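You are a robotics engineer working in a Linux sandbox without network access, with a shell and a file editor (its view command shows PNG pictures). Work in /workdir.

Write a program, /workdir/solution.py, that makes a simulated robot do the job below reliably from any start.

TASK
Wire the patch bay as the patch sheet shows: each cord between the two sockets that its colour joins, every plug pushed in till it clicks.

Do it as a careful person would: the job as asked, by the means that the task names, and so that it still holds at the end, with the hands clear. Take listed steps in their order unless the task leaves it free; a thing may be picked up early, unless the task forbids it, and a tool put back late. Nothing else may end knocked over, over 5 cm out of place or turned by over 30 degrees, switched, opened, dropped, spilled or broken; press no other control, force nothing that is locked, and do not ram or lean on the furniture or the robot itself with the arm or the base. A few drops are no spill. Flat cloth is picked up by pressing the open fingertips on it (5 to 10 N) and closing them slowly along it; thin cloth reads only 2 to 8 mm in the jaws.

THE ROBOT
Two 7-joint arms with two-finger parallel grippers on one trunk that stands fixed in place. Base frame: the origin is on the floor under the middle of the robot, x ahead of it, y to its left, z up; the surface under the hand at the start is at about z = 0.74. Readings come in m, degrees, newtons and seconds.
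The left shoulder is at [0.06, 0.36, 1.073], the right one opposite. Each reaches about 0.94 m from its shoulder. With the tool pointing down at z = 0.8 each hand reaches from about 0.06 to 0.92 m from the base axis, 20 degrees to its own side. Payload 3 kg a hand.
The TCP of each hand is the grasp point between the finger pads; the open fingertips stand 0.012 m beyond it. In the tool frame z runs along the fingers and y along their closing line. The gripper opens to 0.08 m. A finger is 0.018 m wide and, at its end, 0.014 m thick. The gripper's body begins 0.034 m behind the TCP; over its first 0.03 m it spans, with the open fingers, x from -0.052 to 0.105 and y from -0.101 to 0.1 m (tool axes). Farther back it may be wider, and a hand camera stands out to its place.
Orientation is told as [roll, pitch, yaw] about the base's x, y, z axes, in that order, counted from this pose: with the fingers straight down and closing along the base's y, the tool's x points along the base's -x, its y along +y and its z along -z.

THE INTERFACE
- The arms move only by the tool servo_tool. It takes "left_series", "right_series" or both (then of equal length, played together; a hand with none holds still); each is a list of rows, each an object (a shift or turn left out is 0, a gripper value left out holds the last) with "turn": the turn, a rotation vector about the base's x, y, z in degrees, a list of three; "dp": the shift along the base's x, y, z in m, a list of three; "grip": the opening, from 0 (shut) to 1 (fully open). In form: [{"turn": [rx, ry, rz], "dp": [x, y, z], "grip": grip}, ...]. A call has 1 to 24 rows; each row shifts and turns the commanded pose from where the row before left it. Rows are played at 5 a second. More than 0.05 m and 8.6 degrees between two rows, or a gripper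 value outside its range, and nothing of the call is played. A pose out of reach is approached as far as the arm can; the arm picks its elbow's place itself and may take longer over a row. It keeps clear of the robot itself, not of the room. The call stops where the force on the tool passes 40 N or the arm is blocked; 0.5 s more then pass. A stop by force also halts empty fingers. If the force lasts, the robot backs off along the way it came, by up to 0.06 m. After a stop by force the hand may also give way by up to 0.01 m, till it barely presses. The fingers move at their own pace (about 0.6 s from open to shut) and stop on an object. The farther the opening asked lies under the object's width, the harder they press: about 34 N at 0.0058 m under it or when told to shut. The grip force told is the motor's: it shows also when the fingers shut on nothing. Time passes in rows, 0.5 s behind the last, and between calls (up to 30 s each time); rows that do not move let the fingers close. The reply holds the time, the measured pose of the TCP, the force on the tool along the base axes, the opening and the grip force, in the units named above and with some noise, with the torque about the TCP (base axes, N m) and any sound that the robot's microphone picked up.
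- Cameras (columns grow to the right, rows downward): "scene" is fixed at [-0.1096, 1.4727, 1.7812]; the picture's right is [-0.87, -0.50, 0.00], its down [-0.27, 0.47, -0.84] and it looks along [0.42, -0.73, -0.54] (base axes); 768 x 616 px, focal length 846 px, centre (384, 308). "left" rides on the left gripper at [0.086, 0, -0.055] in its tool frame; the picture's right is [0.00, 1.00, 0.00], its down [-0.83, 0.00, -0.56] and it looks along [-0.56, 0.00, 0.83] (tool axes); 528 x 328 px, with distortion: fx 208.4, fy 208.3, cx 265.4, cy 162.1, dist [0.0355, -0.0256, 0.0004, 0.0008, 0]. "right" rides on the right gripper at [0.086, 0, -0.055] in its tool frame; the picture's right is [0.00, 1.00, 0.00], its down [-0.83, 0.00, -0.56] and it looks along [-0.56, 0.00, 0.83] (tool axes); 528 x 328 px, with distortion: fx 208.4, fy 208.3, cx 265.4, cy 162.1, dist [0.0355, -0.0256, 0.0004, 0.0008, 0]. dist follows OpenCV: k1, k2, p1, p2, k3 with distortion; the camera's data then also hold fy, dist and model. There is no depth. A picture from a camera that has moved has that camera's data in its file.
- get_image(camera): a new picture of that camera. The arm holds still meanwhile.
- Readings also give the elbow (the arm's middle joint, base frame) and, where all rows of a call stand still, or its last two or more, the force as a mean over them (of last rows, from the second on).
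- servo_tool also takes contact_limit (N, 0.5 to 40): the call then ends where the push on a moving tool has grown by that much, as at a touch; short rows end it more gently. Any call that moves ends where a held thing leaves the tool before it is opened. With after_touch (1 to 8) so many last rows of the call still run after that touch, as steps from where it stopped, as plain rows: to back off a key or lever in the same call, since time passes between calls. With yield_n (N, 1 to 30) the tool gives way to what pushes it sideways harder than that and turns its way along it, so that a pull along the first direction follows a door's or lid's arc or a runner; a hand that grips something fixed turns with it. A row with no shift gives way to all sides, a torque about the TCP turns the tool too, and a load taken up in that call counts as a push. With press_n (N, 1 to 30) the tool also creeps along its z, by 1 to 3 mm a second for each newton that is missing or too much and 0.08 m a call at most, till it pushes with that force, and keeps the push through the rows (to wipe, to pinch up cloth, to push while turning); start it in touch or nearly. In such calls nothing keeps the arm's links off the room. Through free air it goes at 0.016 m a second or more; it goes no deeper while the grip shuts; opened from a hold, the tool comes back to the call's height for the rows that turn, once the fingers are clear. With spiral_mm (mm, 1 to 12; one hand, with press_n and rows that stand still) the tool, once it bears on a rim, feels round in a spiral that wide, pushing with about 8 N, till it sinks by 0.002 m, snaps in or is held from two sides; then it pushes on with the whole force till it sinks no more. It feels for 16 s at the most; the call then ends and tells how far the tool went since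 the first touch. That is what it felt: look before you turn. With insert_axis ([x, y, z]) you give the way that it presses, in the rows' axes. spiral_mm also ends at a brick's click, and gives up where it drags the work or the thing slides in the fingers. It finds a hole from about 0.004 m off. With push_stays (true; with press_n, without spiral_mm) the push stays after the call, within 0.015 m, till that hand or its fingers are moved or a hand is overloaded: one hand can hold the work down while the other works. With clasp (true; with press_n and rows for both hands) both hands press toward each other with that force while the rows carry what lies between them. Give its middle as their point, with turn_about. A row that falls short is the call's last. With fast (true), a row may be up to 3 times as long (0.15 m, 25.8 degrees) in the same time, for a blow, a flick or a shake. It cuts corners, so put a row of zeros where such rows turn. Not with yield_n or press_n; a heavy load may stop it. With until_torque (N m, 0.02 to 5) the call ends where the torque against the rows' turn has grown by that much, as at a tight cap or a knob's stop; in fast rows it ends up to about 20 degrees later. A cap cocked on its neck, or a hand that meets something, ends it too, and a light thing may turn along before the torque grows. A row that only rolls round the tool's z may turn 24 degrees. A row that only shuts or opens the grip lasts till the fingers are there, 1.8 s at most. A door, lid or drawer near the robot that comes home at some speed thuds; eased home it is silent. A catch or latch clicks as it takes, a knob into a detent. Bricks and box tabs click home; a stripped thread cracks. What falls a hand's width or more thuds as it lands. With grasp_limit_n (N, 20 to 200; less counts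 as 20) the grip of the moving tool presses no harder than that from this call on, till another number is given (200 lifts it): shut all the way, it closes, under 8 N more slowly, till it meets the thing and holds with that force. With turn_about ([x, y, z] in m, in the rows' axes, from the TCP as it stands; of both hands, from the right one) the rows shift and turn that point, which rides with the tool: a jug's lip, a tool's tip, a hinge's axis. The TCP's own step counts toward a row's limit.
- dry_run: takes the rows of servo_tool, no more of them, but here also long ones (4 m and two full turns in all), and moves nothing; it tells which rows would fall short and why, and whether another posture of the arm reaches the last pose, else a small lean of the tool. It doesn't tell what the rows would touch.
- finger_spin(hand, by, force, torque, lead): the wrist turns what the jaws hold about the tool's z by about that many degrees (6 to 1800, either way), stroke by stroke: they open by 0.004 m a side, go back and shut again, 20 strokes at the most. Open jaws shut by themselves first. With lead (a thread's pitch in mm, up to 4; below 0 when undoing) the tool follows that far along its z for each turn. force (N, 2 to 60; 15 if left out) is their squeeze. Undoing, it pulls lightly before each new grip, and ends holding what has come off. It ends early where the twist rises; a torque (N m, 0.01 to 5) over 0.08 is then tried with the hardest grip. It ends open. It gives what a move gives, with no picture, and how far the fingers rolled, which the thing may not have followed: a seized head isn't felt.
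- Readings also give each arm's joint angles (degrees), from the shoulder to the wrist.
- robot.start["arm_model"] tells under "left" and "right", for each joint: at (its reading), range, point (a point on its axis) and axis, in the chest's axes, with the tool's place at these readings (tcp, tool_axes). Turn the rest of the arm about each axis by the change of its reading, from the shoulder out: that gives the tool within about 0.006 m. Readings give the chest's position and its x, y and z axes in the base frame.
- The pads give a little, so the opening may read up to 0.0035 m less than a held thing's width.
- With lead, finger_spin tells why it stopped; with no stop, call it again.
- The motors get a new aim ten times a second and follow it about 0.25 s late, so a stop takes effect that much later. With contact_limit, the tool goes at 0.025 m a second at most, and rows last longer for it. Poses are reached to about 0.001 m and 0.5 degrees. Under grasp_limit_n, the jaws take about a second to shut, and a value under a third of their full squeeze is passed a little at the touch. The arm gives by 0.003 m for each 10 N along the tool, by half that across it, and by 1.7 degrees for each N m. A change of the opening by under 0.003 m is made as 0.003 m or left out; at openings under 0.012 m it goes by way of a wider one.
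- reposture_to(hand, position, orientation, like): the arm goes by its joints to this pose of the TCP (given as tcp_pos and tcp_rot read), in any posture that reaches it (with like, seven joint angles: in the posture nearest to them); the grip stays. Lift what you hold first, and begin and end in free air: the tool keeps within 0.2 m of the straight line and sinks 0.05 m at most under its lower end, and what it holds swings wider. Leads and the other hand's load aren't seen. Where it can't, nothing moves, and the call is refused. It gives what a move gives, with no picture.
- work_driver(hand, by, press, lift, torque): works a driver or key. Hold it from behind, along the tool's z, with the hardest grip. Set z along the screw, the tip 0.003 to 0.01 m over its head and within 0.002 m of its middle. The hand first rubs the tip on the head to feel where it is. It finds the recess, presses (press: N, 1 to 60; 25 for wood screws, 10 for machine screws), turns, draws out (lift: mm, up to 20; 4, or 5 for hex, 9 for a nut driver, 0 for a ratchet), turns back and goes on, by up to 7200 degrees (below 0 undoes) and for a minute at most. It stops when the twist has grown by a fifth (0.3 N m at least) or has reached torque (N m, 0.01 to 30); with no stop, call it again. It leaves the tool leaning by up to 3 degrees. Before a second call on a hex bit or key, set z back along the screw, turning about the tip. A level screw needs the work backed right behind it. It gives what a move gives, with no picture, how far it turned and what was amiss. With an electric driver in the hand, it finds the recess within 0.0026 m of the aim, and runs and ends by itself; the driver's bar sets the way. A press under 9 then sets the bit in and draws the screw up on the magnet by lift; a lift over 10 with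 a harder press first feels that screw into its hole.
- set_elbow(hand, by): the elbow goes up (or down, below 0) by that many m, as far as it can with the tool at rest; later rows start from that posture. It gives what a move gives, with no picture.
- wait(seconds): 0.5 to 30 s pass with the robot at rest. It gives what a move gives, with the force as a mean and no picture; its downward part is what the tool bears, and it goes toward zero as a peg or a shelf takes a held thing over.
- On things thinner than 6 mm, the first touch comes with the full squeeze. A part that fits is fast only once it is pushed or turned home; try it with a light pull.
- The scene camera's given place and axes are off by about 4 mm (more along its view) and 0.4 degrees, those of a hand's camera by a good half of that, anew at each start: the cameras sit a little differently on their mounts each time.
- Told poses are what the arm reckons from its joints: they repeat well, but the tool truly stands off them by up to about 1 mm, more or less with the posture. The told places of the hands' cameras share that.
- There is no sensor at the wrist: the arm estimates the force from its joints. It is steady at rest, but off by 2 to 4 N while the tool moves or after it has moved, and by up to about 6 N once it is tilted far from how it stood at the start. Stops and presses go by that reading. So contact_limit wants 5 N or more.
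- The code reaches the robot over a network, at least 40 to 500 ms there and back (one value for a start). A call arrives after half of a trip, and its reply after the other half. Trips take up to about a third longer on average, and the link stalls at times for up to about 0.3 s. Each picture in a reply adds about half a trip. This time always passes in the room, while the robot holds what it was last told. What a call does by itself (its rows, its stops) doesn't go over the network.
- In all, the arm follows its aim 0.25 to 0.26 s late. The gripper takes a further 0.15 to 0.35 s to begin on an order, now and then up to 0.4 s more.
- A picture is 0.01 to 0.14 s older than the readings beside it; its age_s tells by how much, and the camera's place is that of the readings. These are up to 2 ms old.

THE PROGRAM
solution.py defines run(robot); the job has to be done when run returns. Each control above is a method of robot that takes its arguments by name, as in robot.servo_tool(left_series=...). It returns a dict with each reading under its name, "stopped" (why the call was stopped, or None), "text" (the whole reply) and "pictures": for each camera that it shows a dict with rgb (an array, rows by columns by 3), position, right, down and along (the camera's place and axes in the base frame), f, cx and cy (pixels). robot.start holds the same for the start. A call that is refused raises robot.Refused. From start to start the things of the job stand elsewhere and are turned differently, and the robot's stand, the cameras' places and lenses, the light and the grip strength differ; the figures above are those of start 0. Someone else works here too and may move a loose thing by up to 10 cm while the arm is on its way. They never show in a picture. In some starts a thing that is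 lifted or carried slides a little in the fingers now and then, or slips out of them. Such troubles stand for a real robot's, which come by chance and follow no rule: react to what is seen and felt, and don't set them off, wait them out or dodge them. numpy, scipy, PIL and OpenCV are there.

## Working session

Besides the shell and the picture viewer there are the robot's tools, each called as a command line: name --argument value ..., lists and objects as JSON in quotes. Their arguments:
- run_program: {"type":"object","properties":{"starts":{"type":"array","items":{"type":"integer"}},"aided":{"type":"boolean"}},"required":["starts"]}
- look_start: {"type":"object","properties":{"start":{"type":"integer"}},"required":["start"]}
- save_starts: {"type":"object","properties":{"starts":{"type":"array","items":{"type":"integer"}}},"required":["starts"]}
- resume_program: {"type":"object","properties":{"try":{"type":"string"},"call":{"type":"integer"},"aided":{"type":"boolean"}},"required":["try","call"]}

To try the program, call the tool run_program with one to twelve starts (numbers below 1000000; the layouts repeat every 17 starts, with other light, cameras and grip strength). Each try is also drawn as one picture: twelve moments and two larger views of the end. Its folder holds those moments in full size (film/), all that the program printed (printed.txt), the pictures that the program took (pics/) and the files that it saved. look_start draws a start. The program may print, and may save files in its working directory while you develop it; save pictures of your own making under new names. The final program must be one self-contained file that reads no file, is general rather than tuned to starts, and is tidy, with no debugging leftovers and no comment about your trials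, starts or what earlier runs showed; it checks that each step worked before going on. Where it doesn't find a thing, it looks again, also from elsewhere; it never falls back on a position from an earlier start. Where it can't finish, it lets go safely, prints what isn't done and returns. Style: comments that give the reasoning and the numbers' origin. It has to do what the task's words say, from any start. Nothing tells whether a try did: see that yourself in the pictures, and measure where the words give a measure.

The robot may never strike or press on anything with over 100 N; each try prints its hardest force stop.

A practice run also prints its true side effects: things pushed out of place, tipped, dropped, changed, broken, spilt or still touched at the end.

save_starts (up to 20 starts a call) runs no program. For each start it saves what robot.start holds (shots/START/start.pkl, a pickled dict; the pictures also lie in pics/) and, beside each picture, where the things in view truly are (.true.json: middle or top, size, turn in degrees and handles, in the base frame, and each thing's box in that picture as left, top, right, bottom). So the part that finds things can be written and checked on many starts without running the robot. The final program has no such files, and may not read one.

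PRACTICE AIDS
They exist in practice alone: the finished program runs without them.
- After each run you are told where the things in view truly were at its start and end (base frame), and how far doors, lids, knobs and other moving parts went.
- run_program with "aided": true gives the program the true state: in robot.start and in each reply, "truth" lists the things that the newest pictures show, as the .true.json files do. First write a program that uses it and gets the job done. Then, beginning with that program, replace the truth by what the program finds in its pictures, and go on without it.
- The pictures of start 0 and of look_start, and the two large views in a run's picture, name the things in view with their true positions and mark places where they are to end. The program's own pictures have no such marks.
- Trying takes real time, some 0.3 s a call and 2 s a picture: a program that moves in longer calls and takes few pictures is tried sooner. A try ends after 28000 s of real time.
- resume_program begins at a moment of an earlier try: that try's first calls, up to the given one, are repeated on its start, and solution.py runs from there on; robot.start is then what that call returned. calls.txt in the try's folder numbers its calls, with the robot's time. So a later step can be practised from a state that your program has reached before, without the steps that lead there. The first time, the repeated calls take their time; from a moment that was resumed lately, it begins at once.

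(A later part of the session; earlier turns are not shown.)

```bash
cd /workdir; cat src/50_arm.py src/60_plan.py
```

```text
# ---------------------------------------------------------------------------
# What the arm can reach, and what the hand would touch
# ---------------------------------------------------------------------------

REST = np.array([0.0, -10.0, 0.0, 135.0, 0.0, 55.0, 0.0])    # joint angles with the hand ahead of its shoulder


class Arm:
    """The arm's joints, worked for many poses at once."""

    def __init__(self, start, hand):
        model, chest = start["arm_model"][hand], np.array(start["chest axes"])
        self.zero = np.array(model["at"])
        self.low, self.high = np.array(model["range"]).T
        self.points = start["chest position"] + np.array(model["point"]) @ chest
        self.joint_axes = unit(np.array(model["axis"]) @ chest)
        self.tcp, self.tool = tool_pose(start, hand)
        _, _, tcp, tool = self.forward(REST[None])
        self.rest_pose = as_pose(hand, tcp[0], tool[0])

    def forward(self, joints):
        rotation, offset = np.tile(np.eye(3), (len(joints), 1, 1)), np.zeros((len(joints), 3))
        points, axes = [], []
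        for point, axis, angle in zip(self.points, self.joint_axes, np.radians(joints - self.zero).T):
            points.append(rotation @ point + offset)
            axes.append(rotation @ axis)
            rotation = rotation @ Rotation.from_rotvec(angle[:, None] * axis).as_matrix()
            offset = points[-1] - rotation @ point
        return np.stack(points, 1), np.stack(axes, 1), rotation @ self.tcp + offset, rotation @ self.tool

    def towards(self, joints, goals, pull=0.0):
        """One step of the least joint motion, as the arm takes it. Returns joint angles, their places and the miss in m."""
        points, axes, tcp, tool = self.forward(joints)
        twist = Rotation.from_matrix(tool_axes(goals[:, 3:]) @ tool.transpose(0, 2, 1)).as_rotvec()
        error = np.c_[goals[:, :3] - tcp, 0.3 * twist]            # a radian counts as 0.3 m
        jacobian = np.concatenate([np.cross(axes, tcp[:, None] - points), 0.3 * axes], 2)
        inverse = jacobian @ np.linalg.inv(jacobian.transpose(0, 2, 1) @ jacobian + 2e-4 * np.eye(6))
        to_rest = pull * np.radians(REST - joints)
        step = to_rest + np.einsum("nji,ni->nj", inverse, error - np.einsum("nj,nji->ni", to_rest, jacobian))
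        return np.clip(joints + np.clip(np.degrees(step), -20, 20), self.low, self.high), points, np.linalg.norm(error, axis=1)

    def postures(self, poses):
        """The plain posture for each pose, reached straight from rest."""
        joints = np.tile(REST, (len(poses), 1))
        for share in np.r_[np.linspace(0, 1, 13)[1:], np.ones(8)]:
            joints, points, miss = self.towards(joints, self.rest_pose + share * (poses - self.rest_pose), 0.1 * (share < 1))
        return joints, points, miss

    def cramp(self, joints):
        """0 for an easy posture, growing near the joints' limits."""
        margin = np.minimum(joints - self.low, self.high - joints)
        margin[:, 3] = np.minimum(margin[:, 3], joints[:, 3] - 35)        # the elbow is straight at 27 degrees
        return (np.maximum(1 - margin / 25, 0) ** 2).sum(1) * 4

    def strain(self, poses):
        """A cost for each pose, infinite where it is out of reach or the wrist's bulk would come down on the bay."""
        joints, points, miss = self.postures(poses)
        cost = self.cramp(joints) + (joints[:, 4] / 100) ** 2
        return np.where((miss < 0.003) & (points[:, 4, 2] > BAY_TOP + 0.085), cost, np.inf)

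    def follow(self, joints, ways):
        """For each of several ways from the present posture: the worst miss, and a cost for the worst posture on it."""
        joints, worst_miss, worst = np.tile(joints, (len(ways), 1)), 0, 0
        stops = np.swapaxes(ways, 0, 1)
        for goals in np.concatenate([np.linspace(here, goal, 16) for here, goal in zip(stops, stops[1:])]):
            joints, _, miss = self.towards(self.towards(joints, goals)[0], goals)
            worst_miss = np.maximum(worst_miss, miss)
            worst = np.maximum(worst, self.cramp(joints) + np.clip(1 - joints[:, 5] / 12, 0, 2) ** 2)
        return worst_miss, worst + 5 * (joints[:, 5] < 0)


def box(x, y, z, tilt=0):
    """A part of the hand from its extents in the tool frame; each has its mirror image in y."""
    low, high = np.array([x, y, z]).T
    return (low + high) / 2, (high - low) / 2, turn([0, 1, 0], tilt)


def hand_boxes(opening):
    """The fingertips first. From the data sheet, and from touching the table at several tilts."""
    gap = opening / 2
    return [box((-0.009, 0.009), (gap, gap + 0.0145), (-0.008, 0.012)),
            box((-0.0095, 0.0095), (gap + 0.005, gap + 0.021), (-0.018, -0.008)),
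            box((-0.0105, 0.0105), (gap + 0.008, gap + 0.027), (-0.036, -0.018)),
            box((-0.02, 0.02), (0, 0.102), (-0.1, -0.034)),                       # body
            box((-0.029, 0.029), (0, 0.05), (-0.11, -0.065)),                     # where it thickens to its mount
            box((-0.052, 0), (0, 0.018), (-0.08, -0.043)),                        # the block opposite the camera
            box((0.081, 0.105), (0, 0.013), (-0.078, -0.053), tilt=-34),          # camera
            box((0.02, 0.09), (0, 0.007), (-0.089, -0.079), tilt=-20),            # its bracket
            box((-0.04, 0.04), (0, 0.092), (-0.155, -0.108)),                     # guide handle and cable
            box((-0.046, 0.046), (0, 0.046), (-0.26, -0.1))]                      # wrist


def in_tool(poses, points):
    """Coordinates of every point in the tool frame of every pose."""
    return ((points - poses[:, None, :3]) @ tool_axes(poses[:, 3:])).astype(np.float32)


def distances(local, boxes):
    """Distance of tool-frame points from the nearest of the boxes."""
    local = np.stack([local[..., 0], np.abs(local[..., 1]), local[..., 2]], -1)
    nearest = np.full(local.shape[:-1], np.inf, np.float32)
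    for middle, half, axes in boxes:
        beyond = np.abs((local - middle.astype(np.float32)) @ axes.astype(np.float32)) - half.astype(np.float32)
        np.maximum(beyond, 0, out=beyond)
        np.minimum(nearest, np.einsum("...i,...i", beyond, beyond), out=nearest)
    return np.sqrt(nearest)


def lowest_point(poses, boxes):
    corners = np.concatenate([middle + (grid(*[(-1, 1)] * 3).reshape(-1, 3) * half) @ axes.T
                              for middle, half, axes in boxes])
    corners = np.r_[corners, corners * [1, -1, 1]]
    return poses[:, 2] + (tool_axes(poses[:, 3:])[:, 2] @ corners.T).min(1)


def arch(first, second):
    """Points 0.01 m apart on a cord between two seated plugs: it stands up as half an ellipse, 0.16 m high."""
    angles = np.linspace(0, np.pi, 37)[:, None]
    return (first + second) / 2 + np.cos(angles) * (first - second) / 2 + (SEATED_HEIGHT + 0.16 * np.sin(angles)) * UP


class Room:
    """Rigid things that the hand must keep off, and loose ones that it had better not brush."""

    def __init__(self, bay, sheet, seated, loose=(), cords=()):
        case = grid(np.linspace(-1, 1, 14), np.linspace(-1, 1, 38), [0]).reshape(-1, 3) * [*BAY_HALF, 0]
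        rim = case[(np.abs(case[:, :2]) > BAY_HALF - 1e-4).any(1)]
        face = grid([0], np.linspace(-1, 1, 22) * SHEET_HALF_WIDTH, np.linspace(*SHEET_SPAN, 16)).reshape(-1, 3)
        brackets = [(x, y * (BAY_HALF[1] + 0.01), -0.04) for x in (-0.012, 0.012) for y in (1, -1)]
        gland = [(BAY_HALF[0] + x, -0.135, -0.025) for x in (0.01, 0.03)]         # where the bay's own cable leaves
        parts = [(bay.world(np.r_[case, rim - 0.015 * UP, rim - 0.03 * UP]), 0), (sheet.world(face), 0.012),
                 (bay.world(brackets), 0.012), (bay.world(gland), 0.018)]
        parts += [(bay.socket(s) + np.outer(np.arange(0.005, SEATED_HEIGHT + 0.002, 0.008), UP), BARREL) for s in seated]
        self.rigid = np.concatenate([points for points, _ in parts])
        self.radii = np.concatenate([np.full(len(points), radius) for points, radius in parts])
        self.arches = np.concatenate([np.zeros((0, 3))] + [arch(bay.socket(a), bay.socket(b)) for a, b in
                                                           itertools.combinations(seated, 2) if seated[a] == seated[b]])
        self.bay, self.loose, self.cords = bay, loose, dict(cords)

    def clearance(self, poses, opening):
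        """Least distance of the hand from anything rigid; the fingertips may go down to the table."""
        boxes = hand_boxes(opening)
        near = np.linalg.norm(self.rigid - poses[:, :3].mean(0), axis=1) < 0.3 + np.ptp(poses[:, :3], axis=0).max()
        gaps = distances(in_tool(poses, self.rigid[near]), boxes) - self.radii[near]
        return np.minimum(gaps.min(1, initial=1), lowest_point(poses, boxes[1:]) - TABLE)

    def brushing(self, poses, opening, besides=None):
        """A cost for the cords and loose plugs that the hand would push aside."""
        boxes = hand_boxes(opening)
        # An arch gives way easily at its top, less so just over a plug.
        depth = np.maximum(1 - distances(in_tool(poses, self.arches), boxes) / 0.01, 0)
        cost = depth @ (0.015 / (self.arches[:, 2] - BAY_TOP - SEATED_HEIGHT + 0.02))
        soft = np.concatenate([np.zeros((0, 3)), *self.cords.values()])
        soft = soft[np.linalg.norm(soft - poses[:, :3].mean(0), axis=1) < 0.25]
        if besides:
            soft = soft[off_axis(soft, besides) > 0.012]
        cost += 0.3 * np.sqrt((distances(in_tool(poses, soft), boxes) < 0.003).sum(1))
        for plug in self.loose:
            if not besides or np.linalg.norm(plug.middle - besides.middle) > 0.008:
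                gaps = distances(in_tool(poses, plug.at(np.linspace(HEEL, TIP, 9))), boxes)
                cost += np.maximum(np.r_[[BARREL] * 5, [PIN] * 4] + 0.003 - gaps, 0).max(1) / 0.002
        return cost


# ---------------------------------------------------------------------------
# Planning grasps and insertions
# ---------------------------------------------------------------------------
# A plug is held at a slant between the fingertips, so that its cord passes the palm. Stood upright over a socket,
# the hand then leans by that same slant. It is counted negative where the cord leaves on the camera's side; only
# then is the camera uppermost at the socket, and clear of the bay.

GOOD_SLANTS = (-58, -66, -74)                 # under 56 the camera would touch the table, over 76 the hand the bay
SLANTS = (*GOOD_SLANTS, -90, 50, 70, 90, 110)  # the others serve only to lift the cord
STEEP_SLANT = -46             # taken once a socket has the pin, where the hand would come too close
LEAN = {BACK: 105, FRONT: 0}  # which way a hand leans at a socket: out along the row, or towards the robot
GRIP_AT = -0.011              # far back on the barrel, which keeps the hand high over the bay
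OPENINGS = (0.028, 0.021)     # round a 0.014 barrel; the narrow one fits between close neighbours
DETENT = 0.01                 # how far short of home a pin meets the socket's spring
HOVER = PIN_LENGTH + 0.01     # over its seat, a plug's tip clears the bay and a cord that lies on it
STAND_OFF = 0.055             # where the last look is taken before the fingers go down


class Plan:
    def __init__(self, hand, pose, cost, **details):
        self.hand, self.pose, self.cost = hand, pose, cost
        self.__dict__.update(details)


def cheapest(plans):
    return min((p for p in plans if p and np.isfinite(p.cost)), key=lambda p: p.cost, default=None)


def tightness(clearance):
    return np.where(clearance < 0.002, np.inf, (np.maximum(0.014 - clearance, 0) / 0.008) ** 2)


def in_hand(pose, plug):
    axes = tool_axes(pose[3:])
    return Plug(plug.colour, (plug.middle - pose[:3]) @ axes, plug.pin @ axes)


def slant_of(held):
    return np.degrees(np.arctan2(held.pin[0], held.pin[2]))


def holding(held, middles, yaws):
    """Hand poses that stand the held plug upright with its middle at the given places."""
    angles = np.stack([yaws, np.full(np.shape(yaws), -slant_of(held)), np.zeros(np.shape(yaws))], -1)
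    return np.concatenate([middles - tool_axes(angles) @ held.middle, angles], -1)


def leaning(hand, held, inward):
    """The yaw at which a hand with an upright plug leans `inward` degrees round from the robot towards its own side."""
    return wrist_range(hand, -SIDE[hand] * inward + 180 * (slant_of(held) < 0))


def caught_cords(room, plug, poses, opening):
    """Per pose: how many points of foreign cord lie under or between the fingertips."""
    jaws = [box((-0.012, 0.012), (0, opening / 2 + 0.0145), (-0.012, 0.02))]
    count = np.zeros(len(poses))
    for colour, points in room.cords.items():
        gap = off_axis(points, plug)
        foreign = points[(gap < 0.04) & (gap > (0.012 if colour in (plug.colour, "white") else 0.004))]
        count += (distances(in_tool(poses, foreign), jaws) < 0.001).sum(1)
    return count


def plan_grasps(room, hand, arm, plug):
    """The best grasp at each slant."""
    top = unit(UP - plug.pin[2] * plug.pin + 1e-6)
    outs, axes, slants = [], [], []
    for roll, slant in itertools.product(range(0, 360, 15), SLANTS):
        out = turn(plug.pin, roll) @ top
        sine, cosine = np.sin(np.radians(abs(slant))), np.cos(np.radians(slant))
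        x, z = np.sign(slant) * (sine * plug.pin + cosine * out), cosine * plug.pin - sine * out
        if z[2] < -0.6 and out[2] > -0.2 and abs(np.cross(z, x)[2]) < 0.55:
            outs.append(out), axes.append(np.c_[x, np.cross(z, x), z]), slants.append(slant)
    if not outs:
        return []
    outs, slants = np.array(outs), np.array(slants)
    # Taken square on, the pads lie evenly about the TCP; slanted, they reach further forward.
    on_axis = as_pose(hand, plug.at(np.where(np.abs(slants) < 80, GRIP_AT, -0.003)), np.array(axes))
    plans = []
    for opening in OPENINGS:
        # The fingertips stay 0.7 mm over the table, which leaves the plug's axis up to 9 mm beyond the TCP.
        sunk = TABLE + 0.0007 - lowest_point(on_axis, hand_boxes(opening)[:1])
        offset = np.maximum(sunk / np.maximum(outs[:, 2], 0.05), 0.003)
        poses = shifted(on_axis, offset[:, None] * outs)
        way = [shifted(poses, step * outs) for step in (0, 0.02, STAND_OFF)] + [shifted(poses, STAND_OFF * outs + 0.05 * UP)]
        cost = (tightness(np.min([room.clearance(p, opening) for p in way], 0)) + arm.strain(poses)
                + room.brushing(poses, opening, plug) + 0.5 * room.brushing(way[2], opening, plug)
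                + np.where(offset < 0.0098, np.maximum(offset - 0.0085, 0) / 0.001, np.inf)
                + 0.7 * caught_cords(room, plug, poses, opening) + (poses[:, 5] / 25) ** 2
                + 0.8 * (opening != OPENINGS[0]))
        plans += [Plan(hand, poses[i], cost[i], plug=plug, out=outs[i], opening=opening, slant=slants[i])
                  for i in range(len(poses))]
    return [best for slant in SLANTS if (best := cheapest(p for p in plans if p.slant == slant))]


def plan_hanging_grasp(room, hand, arm, plug, cord, row, slants):
    """The grasp on a hanging plug, which the lightest touch on its wavy cord would push away. The hand comes in
    off-centre, and if need be askew, so that its camera passes beside the cord; closing sets the plug straight.
    The cord has to pass on the side of the other hand, or it would later be led across the camera and hook on it."""
    tilt, side = Rotation.align_vectors([plug.pin], [-UP])[0].as_matrix(), SIDE[hand]
    ways, holds, costs = [], [], []
    for slant, extra, offset, skew in itertools.product(slants, range(-30, 61, 15), (0.008, 0.015, 0.022), (0, 8, 16)):
        held = ideal_hold(plug.colour, slant)
        yaw = leaning(hand, held, LEAN[row]) - side * extra
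        axes = tilt @ tool_axes(np.array([yaw, -slant, 0]))
        out = np.cross(plug.pin, axes[:, 1])
        axes = turn(out, side * skew) @ axes
        level = axes[:, 1] - plug.pin * axes[2, 1] / plug.pin[2]      # the way that a finger pushes the hanging plug
        pose = as_pose(hand, plug.at(GRIP_AT + FIT_SHORT) - axes @ held.at(GRIP_AT) - side * offset * level, axes)
        if abs(pose[3] - yaw) > 90 or side * pose[3] < -222:
            continue                                          # the wrist would come to its end
        ways.append([shifted(pose, back * out) for back in (0.075, 0.05, 0.025, 0.0125, 0)])
        holds.append(held)
        costs.append(0.5 * slants[slant] + (extra / 45) ** 2 + (offset / 0.025) ** 2 + (skew / 12) ** 2 + (pose[5] / 25) ** 2)
    poses, shape = np.reshape(ways, (-1, 6)), np.shape(ways)[:2]
    local = in_tool(poses, cord)
    local[..., 1] = np.maximum(side * local[..., 1], 0)
    gaps = distances(local, hand_boxes(FULL_OPENING)[3:]).min(1).reshape(shape).min(1)
    costs = (costs + np.where(gaps < 0.005, np.inf, (np.maximum(0.02 - gaps, 0) / 0.005) ** 2)
             + arm.strain(poses).reshape(shape).mean(1) + tightness(room.clearance(poses, FULL_OPENING).reshape(shape).min(1))
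             + room.brushing(poses, FULL_OPENING).reshape(shape).max(1))
    return cheapest(Plan(hand, way[-1], cost, start=way[0], held=held, gap=gap) for way, held, cost, gap in zip(ways, holds, costs, gaps))


def ideal_hold(colour, slant):
    """A plug in the tool frame, its axis 0.004 m beyond the TCP, where the pads have most of its barrel."""
    sine, cosine = np.sin(np.radians(slant)), np.cos(np.radians(slant))
    pin = np.array([sine, 0, cosine])
    return Plug(colour, -GRIP_AT * pin + 0.004 * np.array([cosine, 0, -sine]), pin)


def plan_insertion(room, hand, arm, held, socket):
    """The hand's best pose with the held plug seated, and whether it has to take a steeper hold halfway."""
    if not GOOD_SLANTS[-1] - 5 < slant_of(held) < 0:
        return None
    extras = np.arange(-22.5 if socket[0] == BACK else -45, 61, 7.5)
    yaws = leaning(hand, held, LEAN[socket[0]] + extras)
    seat = room.bay.socket(socket) + SHOULDER * UP
    poses = holding(held, seat, yaws)
    above = shifted(poses, HOVER * UP)
    cost = (arm.strain(np.r_[poses, above]).reshape(2, -1).mean(0) + (extras / 40) ** 2
            + room.brushing(poses, OPENINGS[1]) + 0.5 * room.brushing(above, OPENINGS[1]))
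    hovering, seated, halfway, steep = (room.clearance(p, OPENINGS[1]) for p in (
        above, poses, shifted(poses, DETENT * UP), holding(ideal_hold(held.colour, STEEP_SLANT), seat, yaws)))
    costs = {False: cost + tightness(np.minimum(hovering, seated)),
             True: cost + tightness(np.min([hovering, halfway, steep], 0)) + 1}
    plan = cheapest(Plan(hand, pose, c, socket=socket, regrip=regrip) for regrip in costs for pose, c in zip(poses, costs[regrip]))
    if plan:
        plan.way_in = plan_way_in(room, arm, plan.pose)
    return plan


def lean_of(pose):
    """The level direction from a socket to the hand that holds a plug upright over it."""
    return unit(tool_axes(pose[3:])[:, 2] * [-1, -1, 0])


def free_side(pose):
    """That direction, but never backwards: reach is short there, and the sheet near."""
    return unit(np.minimum(lean_of(pose), [0, 1, 0]))


def plan_way_in(room, arm, seated):
    """The pose from which the hand comes level to a socket, on the side that it leans to, which is free of plugs.
    From there it pushes the other cords aside; from above it would press them down over the socket."""
    poses = shifted(seated, HOVER * UP + np.outer(np.arange(0.04, 0.15, 0.02), free_side(seated)))
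    good = np.cumprod(np.isfinite(arm.strain(poses)) & (room.clearance(poses, OPENINGS[1]) > 0.005))
    # An arch may lean 0.08 m out of the plane of its plugs.
    near = distances(in_tool(poses, room.arches), hand_boxes(OPENINGS[1])).min(1, initial=1) < 0.08
    return poses[min(near.sum(), max(good.sum() - 1, 0))]


def working_order(wiring):
    """[(colour, first socket, second socket)]. A hand needs room on one side of a socket, so the back row is filled
    from the middle outward, and each cord's back plug goes in before its front plug."""
    cords = [(colour, *sorted(ends)) for colour, ends in wiring.items()]
    return sorted(cords, key=lambda cord: (cord[1][0], abs(cord[1][1] - (COLUMNS - 1) / 2), cord[1][1]))
```

```bash
cd /workdir; cat src/70_rig.py; cat dev/wrap.py
```

```text
# ---------------------------------------------------------------------------
# Moving
# ---------------------------------------------------------------------------

class Setback(Exception):
    """A step did not work; the job looks again and has another go."""


TOUCH = 10                    # N: safely over the 2 to 6 N by which the force reading drifts
FREE_HEIGHT = 1.03            # TCP height that clears the sheet (1.005) and the cords' arches (1.0)


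class Rig:
    """The robot, with its latest reading."""

    def __init__(self, robot):
        self.robot, self.reading = robot, robot.start
        self.arms = {hand: Arm(robot.start, hand) for hand in SIDE}
        self.mounts = {hand: np.zeros(6) for hand in SIDE}
        self.sounds = ""

    def call(self, control, **arguments):
        self.reading = getattr(self.robot, control)(**arguments)
        self.sounds += str(self.reading.get("heard", ""))
        return self.reading

    def heard(self, sound):
        """Whether that sound has come since it was last asked for."""
        before, self.sounds = self.sounds, self.sounds.replace(sound, "")
        return sound in before

    def pose(self, hand):
        return as_pose(hand, *tool_pose(self.reading, hand))

    def joints(self, hand):
        return np.array(self.reading[hand + "_joint angles"])

    def width(self, hand):
        return self.reading[hand + "_gripper_width"]

    def picture(self, hand):
        picture = self.robot.get_image(camera=hand)["pictures"][hand]
        return View(picture, hand, self.reading, self.mounts[hand])

    def series(self, ways, step):
        """Rows that take the hands through their poses together. Yaw, pitch and roll change evenly, so a wrist never
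        takes the long way round."""
        series = {hand: [] for hand in ways}
        stops = np.array([[self.pose(hand), *way] for hand, way in ways.items()]).swapaxes(0, 1)
        for here, goal in zip(stops, stops[1:]):
            yaw, pitch, roll = np.abs(goal - here)[:, 3:].T
            metres, degrees = np.linalg.norm((goal - here)[:, :3], axis=1).max(), np.hypot(yaw + roll, pitch).max()
            count = int(np.ceil(max(metres / step, degrees / min(300 * step, 8), 1)))
            for hand, poses in zip(ways, np.linspace(here, goal, count + 1, axis=1)):
                axes = tool_axes(poses[:, 3:])
                turns = Rotation.from_matrix(axes[1:] @ axes[:-1].transpose(0, 2, 1)).as_rotvec(degrees=True)
                series[hand] += [{"dp": dp.tolist(), "turn": t.tolist()} for dp, t in zip(np.diff(poses[:, :3], axis=0), turns)]
        return series

    def play(self, ways, step=0.04, opening=None, **options):
        """Play {hand: poses}; returns why it was stopped, or None."""
        series = self.series(ways, step)
        for rows in series.values():
            if opening is not None:
                rows[0]["grip"] = opening / FULL_OPENING
        for first in range(0, len(rows), 24):
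            part = {hand + "_series": rows[first:first + 24] for hand, rows in series.items()}
            if stopped := self.call("servo_tool", **part, **options)["stopped"]:
                return stopped
        return None

    def servo(self, hand, *way, **options):
        return self.play({hand: way}, **options)

    def miss(self, hand, goal):
        """How far the hand is from a pose, a degree counting as 1 mm (as it does at a held plug's tip)."""
        here = self.pose(hand)
        turned = Rotation.from_matrix(tool_axes(here[3:]) @ tool_axes(goal[3:]).T).magnitude()
        return max(np.linalg.norm(here[:3] - goal[:3]), np.degrees(turned) / 1000)

    def go(self, ways, within=0.004, **options):
        """Go along ways that ought to be free."""
        for hand, way in ways.items():
            if self.arms[hand].follow(self.joints(hand), [[self.pose(hand), *way]])[0] > 0.08:
                note("stray", hand, self.pose(hand), way, self.joints(hand))
                self.straighten(hand, 0.15)
                raise Setback(f"the {hand} arm's joints would throw it off its way")
        stopped = self.play(ways, **options)
        for _ in range(2):
            if not stopped and (short := {h: way[-1:] for h, way in ways.items() if self.miss(h, way[-1]) > within}):
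                stopped = self.play(short, step=0.02)
        for hand, way in ways.items():
            if stopped or self.miss(hand, way[-1]) > within + 0.002:
                note("short", hand, self.pose(hand), way[-1], self.joints(hand))
                raise Setback(f"the {hand} hand did not arrive ({stopped or 'out of reach'})")

    def move(self, hand, *way, **options):
        self.go({hand: way}, **options)

    def set_opening(self, hand, opening):
        self.call("servo_tool", **{hand + "_series": [{"grip": opening / FULL_OPENING}]})

    def swerve(self, hand, goal):
        """A way through free air. Pitched through the line of the forearm, the wrist would bend over backwards, where it
        has only 33 degrees; a swerve in yaw takes it round that line instead."""
        here, swerves = self.pose(hand), np.array([0, 20, -20, 40, -40, 60, -60])
        ways = [[here, (here + goal) / 2 + [0, 0, 0, swerve, 0, 0], goal] for swerve in swerves]
        miss, cost = self.arms[hand].follow(self.joints(hand), ways)
        return ways[np.argmin(100 * miss + cost + (swerves / 50) ** 2)][1:]

    def rise(self, hand, height):
        """Up to a height, the hand righting itself on the way so that the elbow doesn't fold up."""
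        pose = self.pose(hand)
        if pose[2] < height - 0.005:
            self.servo(hand, *self.swerve(hand, np.r_[pose[:2], height, pose[3], np.clip(pose[4], -15, 25), 0]))

    def travel(self, hand, goal, **options):
        """To a pose by way of the free height."""
        self.rise(hand, FREE_HEIGHT)
        if goal[2] < FREE_HEIGHT - 0.005:
            over = np.r_[goal[:2], FREE_HEIGHT, goal[3], np.clip(goal[4], -25, 35), goal[5]]
            return self.move(hand, over, goal, **options)
        return self.move(hand, goal, **options)

    def straighten(self, hand, swing):
        """Elbow and wrist creep round as the arm moves. Go back to the plain posture, which all plans count on, unless the
        tool would swing out by more than `swing` on the way. Raising the elbow first does much of it with the tool at rest."""
        arm, pose = self.arms[hand], self.pose(hand)
        (plain,), (places,), (miss,) = arm.postures(pose[None])

        def swings():
            return np.linalg.norm(arm.forward(np.linspace(self.joints(hand), plain, 9))[2] - pose[:3], axis=1).max() > swing

        if miss > 0.003 or np.abs(plain - self.joints(hand)).max() < 20:
            return
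        with contextlib.suppress(self.robot.Refused):         # then the posture in hand will do, if less well
            if swings() and (low := places[3, 2] - self.reading[hand + "_elbow"][2]) > 0.01:
                self.call("set_elbow", hand=hand, by=float(low))
                note("elbow", hand, low, self.joints(hand), plain, self.miss(hand, pose))
            if not swings():
                self.call("reposture_to", hand=hand, position=pose[:3].tolist(), orientation=pose[:2:-1].tolist(), like=plain.tolist())
            else: note("swing", hand, self.joints(hand), plain)

    def park(self, hand):
        """An empty hand goes out of the way."""
        goal = np.array([0.36, 0.55 * SIDE[hand], 1.15, 0, 0, 0])
        if self.miss(hand, goal) > 0.02:
            self.rise(hand, FREE_HEIGHT)
            self.servo(hand, goal, step=0.048)
            self.straighten(hand, np.inf)

    def look_from(self, hand, camera, pitch, yaw=0):
        """A picture from a place of the camera; pitched less, and so looking further ahead, if that is out of reach."""
        for tilt in pitch - np.arange(0, 41, 10):
            angles = np.array([yaw, tilt, 0])
            pose = np.r_[camera - tool_axes(angles) @ CAMERA_AT, angles]
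            if self.arms[hand].strain(pose[None])[0] < 3:
                break
        self.rise(hand, min(FREE_HEIGHT, pose[2]))
        self.straighten(hand, 0.05)
        self.servo(hand, pose, step=0.048, opening=FULL_OPENING)
        return self.picture(hand)


# ---- development wrapper (not part of the final program) ----
import pickle as _pk, time as _time, traceback as _tb
np.set_printoptions(precision=4, suppress=True, linewidth=250)
_LOG = []; _R = [None]
def _fmt(x):
    if isinstance(x, (float, np.floating)): return '%.3g' % x
    if isinstance(x, np.ndarray): return '[' + ' '.join('%.4f' % v if abs(v) < 1 else '%.1f' % v for v in x.ravel()) + ']'
    if isinstance(x, (list, tuple)): return '(' + ', '.join(map(_fmt, x)) + ')'
    return str(x)
def note(*a):
    _R[0].out.write('#%d t%.0f ' % (len(_LOG), _R[0].t) + ' '.join(map(_fmt, a)) + '\n'); _R[0].out.flush()
def tag(rig, hand, tag, held):
    rig.robot.tag(tag, held); r = rig.robot.last
    if 'truth' in r:
        tcp, T = tool_pose(rig.reading, hand); mine = tcp + T @ held.at(0.008); A = np.c_[held.pin, [0, 1, 0], np.cross([0, 1, 0], held.pin)]
        for t in r['truth']:
            if t['name'] == held.colour + ' cord plug' and np.linalg.norm(mine - t['centre']) < .025:
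                note('  true', tag, np.round((t['centre'] - mine) @ T @ A * 1e3, 1), t.get('tilt'), round(angle_between(T @ held.pin, -UP)))
def truth(rig, colour, spot):
    for t in rig.robot.last.get('truth', []):
        if t['name'] == colour + ' cord plug' and np.linalg.norm(spot - t['centre']) < .15: note('  is', np.array(t['centre']) - spot, t.get('tilt'))
def peek(rig, hand, name, held):
    rig.picture(hand); tag(rig, hand, name, held)
    if name == 'hover': scene(rig)
def scene(rig): rig.robot.get_image(camera="scene")
_LIMIT = 12; _N = [0]
class _Abort(Exception): pass
class _Rec:
    def __init__(s, robot):
        s.robot, s.start, s.Refused, s.t = robot, robot.start, robot.Refused, 0
        s.out = open('notes.txt', 'w'); s.f = open('log.pkl', 'wb'); _pk.dump(('start', {}, dict(robot.start)), s.f)
    def tag(s, tag, held): _pk.dump(('tag', dict(tag=tag, colour=held.colour, middle=held.middle, pin=held.pin), {}), s.f); s.f.flush()
    def __getattr__(s, name):
        def call(**k):
            r = s.last = getattr(s.robot, name)(**k); _LOG.append(name); s.t = r.get('time', s.t)
            if s.t > 1700: raise _Abort()
            d = dict(r); d.pop('text', None) if name != 'dry_run' else None
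            d['pictures'] = {c: dict(p, rgb=cv2.imencode('.png', p['rgb'])[1]) for c, p in r.get('pictures', {}).items()}
            _pk.dump((name, k, d), s.f); s.f.flush()
            if name == 'servo_tool' and (r['stopped'] or r.get('heard')) and 'press_n' not in k: note('  stop/sound', r['stopped'], r.get('heard'))
            return r
        return call
_run = run; _print = print
def print(*a):
    note('PRINT', *a); _N[0] += str(a[0]).startswith('Trying')
    if not str(a[0]).startswith('Trying'): _print(*a)
    if _N[0] > _LIMIT: raise _Abort()
def run(robot):
    _R[0] = _Rec(robot); t = _time.time()
    try: _run(_R[0])
    except _Abort: _print('aborted')
    except Exception: note(_tb.format_exc()); raise
    finally: note('real %.0f s' % (_time.time() - t))
```

```bash
cd /workdir; sed -n 1,260p src/80_job.py
```

```text
# ---------------------------------------------------------------------------
# The job
# ---------------------------------------------------------------------------
# A cord is springy, and with one end plugged in its other end would come to rest where no hand has room. So both
# plugs are taken first: one hand picks a plug up and lets the cord hang, and the other hand takes the hanging plug.

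EYE_HEIGHT = 1.12             # of a camera that looks down on the cords, its fingers at the free height
HANG_OFFSET = 0.075           # how far the stiff cord holds its hanging plug out from under the hand
HELD_WIDTH = (0.0115, 0.0155)  # the jaws on a barrel: 0.014 less the pads' give
OVER_ARCHES = 1.07            # TCP height at which a held plug's tip clears the cords that are in
MOST_STEPS = 70               # the job takes 24 if all goes well


class Job:
    def __init__(self, robot):
        self.rig = Rig(robot)
        self.bay = self.sheet = self.wiring = None
        self.seated = {}          # socket: colour
        self.colour = None        # of the cord in work
        self.goals = {}           # hand: its socket for that cord, the hand that plugs in first coming first
        self.slants = {}          # hand: {slant at which it can reach its socket: cost}
        self.holds = {}           # hand: its plug, in the tool frame
        self.doubted = set()      # hands whose plug did not go in, and has to be taken anew
        self.ways_out = {}        # hand: poses that lead back into free air
        self.last_seen = {}       # colour: where to look first for its loose plugs
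        self.failed = []          # grasps that did not work
        self.hangings = 0         # in a row, without a catch

    # -- Looking --------------------------------------------------------------

    def survey(self):
        """Find the bay, calibrate the cameras on it, read the sheet and see where the cords lie."""
        rig = self.rig
        sides = {hand: [rig.look_from(hand, [0.56, 0.42 * s, EYE_HEIGHT], 30)] for hand, s in SIDE.items()}
        for hand, s in SIDE.items():
            sides[hand].append(rig.look_from(hand, [0.56, 0.18 * s, EYE_HEIGHT], 20))
        views = [view for pair in sides.values() for view in pair]
        readings = []
        for attempt, (hand, s) in itertools.product(range(3), SIDE.items()):
            rough = find_bay(views)
            x, y = rough.origin[:2] if rough else (0.65, 0.1 * s * attempt)
            rig.park(OTHER[hand])
            x -= 0.04 * attempt
            views.append(rig.look_from(hand, [x - 0.03, y + 0.14 * s, 1.09], 0, yaw=-70 * s))
            views.append(rig.look_from(hand, [x - 0.04, y + 0.02 * s, 1.09], 15, yaw=-20 * s))
            if len(readings) < 2:
                readings.append(rig.look_from(hand, [x - 0.06, y + 0.04 * s * attempt, 1.16], -20))
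            if hand == "right" and rough and (fit := fit_bay(rough, views)):
                self.bay, rig.mounts = fit
                break
        else:
            raise Setback("the patch bay was not found")
        self.read_wiring(readings)
        for pair in sides.values():
            for view in pair:
                add_evidence(view, self.bay, self.sheet)
            self.take_stock(pair)

    def read_wiring(self, views):
        """Two pictures have to agree on the wiring."""
        found = []
        shifts = iter([(0, 0.12), (0, -0.12), (-0.08, 0), (0.05, 0.05), (-0.08, 0.25), (-0.08, -0.25)])
        while True:
            if views:
                view = views.pop()
                view.remount(self.rig.mounts[view.hand])
            elif shift := next(shifts, None):
                camera = np.r_[self.bay.origin[:2] + shift - [0.06, 0], 1.16]
                view = self.rig.look_from(self.clear_for(camera), camera, -25)
            else:
                raise Setback("the patch sheet could not be read")
            if reading := read_sheet(view):
                if reading[1] in found:
                    self.sheet, self.wiring = reading
                    return
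                found.append(reading[1])

    def clear_for(self, point, hand=None):
        """The hand for work at a point; the other one gets out of its way."""
        hand = hand or ("left" if point[1] > 0 else "right")
        self.rig.park(OTHER[hand])
        return hand

    def bare_room(self):
        return Room(self.bay, self.sheet, self.seated)

    def take_stock(self, views):
        """The loose plugs and the cords that the views show."""
        loose = []
        for colour in self.wiring:
            if free_ends := 2 - list(self.seated.values()).count(colour):
                plugs = self.loose_plugs(views, colour)[:free_ends]
                if plugs:
                    self.last_seen[colour] = np.mean([p.middle for p in plugs if p.score > plugs[0].score - 0.3], 0)
                loose += plugs
        return Room(self.bay, self.sheet, self.seated, loose, trace_cords(*views[:2]))

    def loose_plugs(self, views, colour):
        return [plug for plug in find_plugs(views, colour) if all(
            np.linalg.norm(plug.middle - self.bay.socket(s) - SHOULDER * UP) > 0.015 for s in self.seated)]

    def look_at(self, point):
        """Two pictures from above, 0.16 m apart and askew, so that cords along x and along y both get a depth."""
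        hand = self.clear_for(point)
        views = []
        for dx, dy in ((-0.08, -0.065), (0.01, 0.065)):
            camera = np.array([np.clip(point[0], 0.44, 0.64) + dx, point[1] + dy * SIDE[hand], EYE_HEIGHT])
            # The camera looks 34 degrees ahead of the fingers; the point should show a little over the middle.
            ahead = np.degrees(np.arctan2(point[0] - camera[0], EYE_HEIGHT - TABLE))
            views.append(self.rig.look_from(hand, camera, np.clip(26 - ahead, 0, 30)))
            add_evidence(views[-1], self.bay, self.sheet)
        return views

    def locate(self, colour):
        """(room, loose plugs of that colour): first where they were last seen, then all over the table."""
        x, y, _ = self.bay.origin
        search = [(x - 0.1, y + 0.1), (x - 0.1, y - 0.1), (0.5, 0.4), (0.5, -0.4), (0.7, 0.45), (0.7, -0.45),
                  (0.38, 0.1), (0.38, -0.1), (x + 0.08, y)]
        places = ([self.last_seen[colour]] if colour in self.last_seen else []) + [np.array(p) for p in search]
        for place in places:
            for _ in range(2):
                room = self.take_stock(self.look_at(place))
                plugs = [p for p in room.loose if p.colour == colour]
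                if any(p.score > 0.55 for p in plugs):
                    return room, [p for p in plugs if p.score > 0.55]
                if not plugs:
                    break
                place = plugs[0].middle + [0.03, 0.02, 0]     # a doubtful match: look again, a little from the side
        raise Setback(f"no loose {colour} plug was found")

    def glance(self, hand):
        view = self.rig.picture(hand)
        add_evidence(view, self.bay, self.sheet)
        return view

    def examine(self):
        """Look at the seated plugs from the front, and strike off those that have come out."""
        popped, unseen, empty = self.rig.heard("pop"), set(self.seated), set()
        for half in (range(COLUMNS // 2), range(COLUMNS // 2, COLUMNS)):
            for ahead, aside in ((0.22, 0.06), (0.22, -0.06), (0.14, 0.12), (0.14, -0.12)):
                if sockets := [s for s in unseen if s[1] in half]:
                    y = np.mean([self.bay.socket(s)[1] for s in sockets]) + aside
                    hand = self.clear_for(None, "right" if half[0] else "left")
                    view = self.rig.look_from(hand, [self.bay.origin[0] - ahead, y, 1.25 - ahead], -10, yaw=-150 * aside)
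                    add_evidence(view, self.bay, self.sheet)
                    unseen -= {s for s in sockets if plug_shows(view, self.seated[s], self.bay.socket(s))}
                    empty |= {s for s in sockets if find_socket(view, self.bay.socket(s), 0.003) is not None}
        note("examine", popped, list(unseen), list(empty))
        # Cords may hide a plug; one that has clicked does not come out without a sound.
        for socket in unseen if popped else unseen & empty:
            print(f"The {self.seated.pop(socket)} plug has come out again.")

    # -- Taking hold ----------------------------------------------------------

    def pick(self):
        """Take one of the cord's plugs off the table, after a last look from close by."""
        rig, colour = self.rig, self.colour
        room, plugs = self.locate(colour)
        grasps = [g for plug in plugs for hand, arm in rig.arms.items() for g in plan_grasps(room, hand, arm, plug)]
        for grasp in grasps:      # a hold that doesn't suit has to be changed, and what has failed once may fail again
            grasp.cost += 0.5 * self.slants[grasp.hand].get(grasp.slant, 12)
            grasp.cost += sum(2 + 4 * (abs(grasp.slant - failed.slant) < 20) for failed in self.failed
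                              if np.linalg.norm(grasp.plug.middle - failed.plug.middle) < 0.015)
        if not (grasp := cheapest(grasps)):
            raise Setback(f"there is no room to take a {colour} plug")
        note("pick", colour, [p.score for p in plugs], grasp.plug.middle, grasp.hand, grasp.pose[3:], grasp.slant, grasp.opening, grasp.cost)
        hand = self.clear_for(None, grasp.hand)
        self.failed.append(grasp)
        rig.travel(hand, shifted(grasp.pose, STAND_OFF * grasp.out), opening=grasp.opening, step=0.035)
        plug = refine([self.glance(hand)], grasp.plug, 0.003, 0.08, level=True)       # one picture can't tell the height
        note("close", plug.score, (plug.middle - grasp.plug.middle) * 1e3, angle_between(plug.pin, grasp.plug.pin))
        if plug.score < 0.45:
            raise Setback(f"the {colour} plug is no longer where it was")
        plug.middle = plug.at(FIT_SHORT)
        grasp = cheapest(g for g in plan_grasps(room, hand, rig.arms[hand], plug)
                         if g.slant == grasp.slant and rig.miss(hand, shifted(g.pose, STAND_OFF * g.out)) < 0.035)
        if not grasp:
            raise Setback(f"there is no room to take the {colour} plug")
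        self.ways_out = {hand: [shifted(grasp.pose, 0.03 * grasp.out + 0.03 * UP)]}
        rig.move(hand, shifted(grasp.pose, 0.02 * grasp.out), within=0.0012, step=0.015, opening=grasp.opening)
        stopped = rig.servo(hand, grasp.pose, step=0.003, contact_limit=TOUCH)
        if stopped: note("down", rig.pose(hand) - grasp.pose)
        if rig.miss(hand, grasp.pose) > 0.003:
            raise Setback(f"the fingers met something on their way to the {colour} plug")
        held = in_hand(rig.pose(hand), plug)
        self.grip(hand, Plug(colour, held.middle * [1, 0, 1], held.pin * [1, 0, 1]))      # closing centres and lines it up
        self.carry({hand: self.ways_out.pop(hand)}, step=0.012)
        self.failed.pop()

    def grip(self, hand, held):
        self.rig.set_opening(hand, 0)
        note("grip", self.rig.width(hand))
        peek(self.rig, hand, "taken", held)
        if not self.has_plug(hand):
            raise Setback(f"the {hand} hand missed the {held.colour} plug")
        self.holds[hand] = held
        self.doubted.discard(hand)

    def has_plug(self, hand):
        return HELD_WIDTH[0] < self.rig.width(hand) < HELD_WIDTH[1]

    def carry(self, ways, step=0.03, within=0.01, **options):
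        self.rig.go(ways, step=step, within=within, **options)
        self.check_holds()

    def check_holds(self):
        for hand, held in self.holds.items():
            self.last_seen[held.colour] = self.rig.pose(hand)[:3]
            if not self.has_plug(hand):
                raise Setback(f"the {held.colour} plug slipped out of the {hand} hand")

    def station(self, taker):
        """The spot on the table over which a hand takes a hanging plug: clear of the bay by that hand's bulk."""
        x, y, _ = self.bay.origin
        return np.array([x - (0.2 if self.goals[taker][0] == BACK else 0.15), y / 2 + 0.03 * SIDE[OTHER[taker]], TABLE])

    def hang(self, hand):
        """Lift the whole cord, pass in front of the bay and let its free plug hang still over the station."""
        here, held = self.rig.pose(hand), self.holds[hand]
        slant = slant_of(held)
        yaw = leaning(hand, held, 90 if slant > 0 else 120 if self.goals[hand][0] == BACK else 35)
        yaw += 30 * (self.hangings % 3) * np.sign(MID_YAW[hand] - yaw)     # shows the cord's bends from another side
        # With the held plug nearly level its cord droops in a plain arc; over an upright one it would loop.
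        angles = np.array([yaw, 80 * np.sign(slant) - slant, 0])
        over = (self.station(OTHER[hand]) - HANG_OFFSET * np.sign(slant) * turn(UP, yaw)[:, 0])[:2]
        # The tip hangs 0.38 to 0.42 m below the hand. Set down, it stops swinging; lifted slowly, it stays still.
        high, down, up = (np.r_[over, TABLE + height, angles] for height in (0.46, 0.37, 0.43))
        y = SIDE[hand] * max(SIDE[hand] * here[1], -0.08)                     # high up, the other side is out of reach
        easy = np.clip([here[3], yaw], MID_YAW[hand] - 100, MID_YAW[hand] + 100)
        way = [np.r_[here[0], (2 * here[1] + y) / 3, max(here[2], 0.95), easy[0], (here[4] + high[4]) / 2, 0],
               np.r_[(here[0] + 2 * high[0]) / 3, y, high[2], easy.mean(), high[4:]], high]
        lift = 0.0008 if self.hangings else 0.0025
        self.hangings += 1
        self.carry({hand: way}, within=0.02)
        self.carry({hand: [down]}, step=0.015)
        self.carry({hand: [up]}, step=lift)

    def find_hanging(self, hand):
        """(hanging plug, its cord), from two places at the side. A second picture from each tells if it is still."""
        spot, pictures = self.station(hand) + 0.07 * UP, []
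        for inward in (55, 110)[::-1 if self.goals[hand][0] == BACK else 1]:
            angles = np.array([-SIDE[hand] * inward, -25, 0])
            pose = np.r_[spot + 0.02 * UP - tool_axes(angles) @ (0.23 * CAMERA_ALONG + CAMERA_AT), angles]
            self.rig.move(hand, pose, within=0.02, opening=FULL_OPENING)
            pictures.append([self.glance(hand), self.glance(hand)])
        found = []
        for views in zip(*pictures):
            plugs = [find_hanging_white(views, spot)] if self.colour == "white" else self.loose_plugs(views, self.colour)
            note("hanging", [((p.middle - spot) * 1e3, p.pin, p.score) for p in plugs])
            found += [p for p in plugs if p.score > 0.45 and np.linalg.norm(p.middle - spot) < 0.12][:1]
        if len(found) < 2 or np.linalg.norm(found[0].middle - found[1].middle) > 0.0035:
            raise Setback(f"the {self.colour} plug was not seen hanging still")
        plug = Plug(self.colour, (found[0].middle + found[1].middle) / 2, found[0].pin + found[1].pin)
        return plug, follow_cord(views, plug)

    def take_hanging(self):
        """The free hand takes the other end of the cord."""
        rig, (carrier,) = self.rig, self.holds
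```

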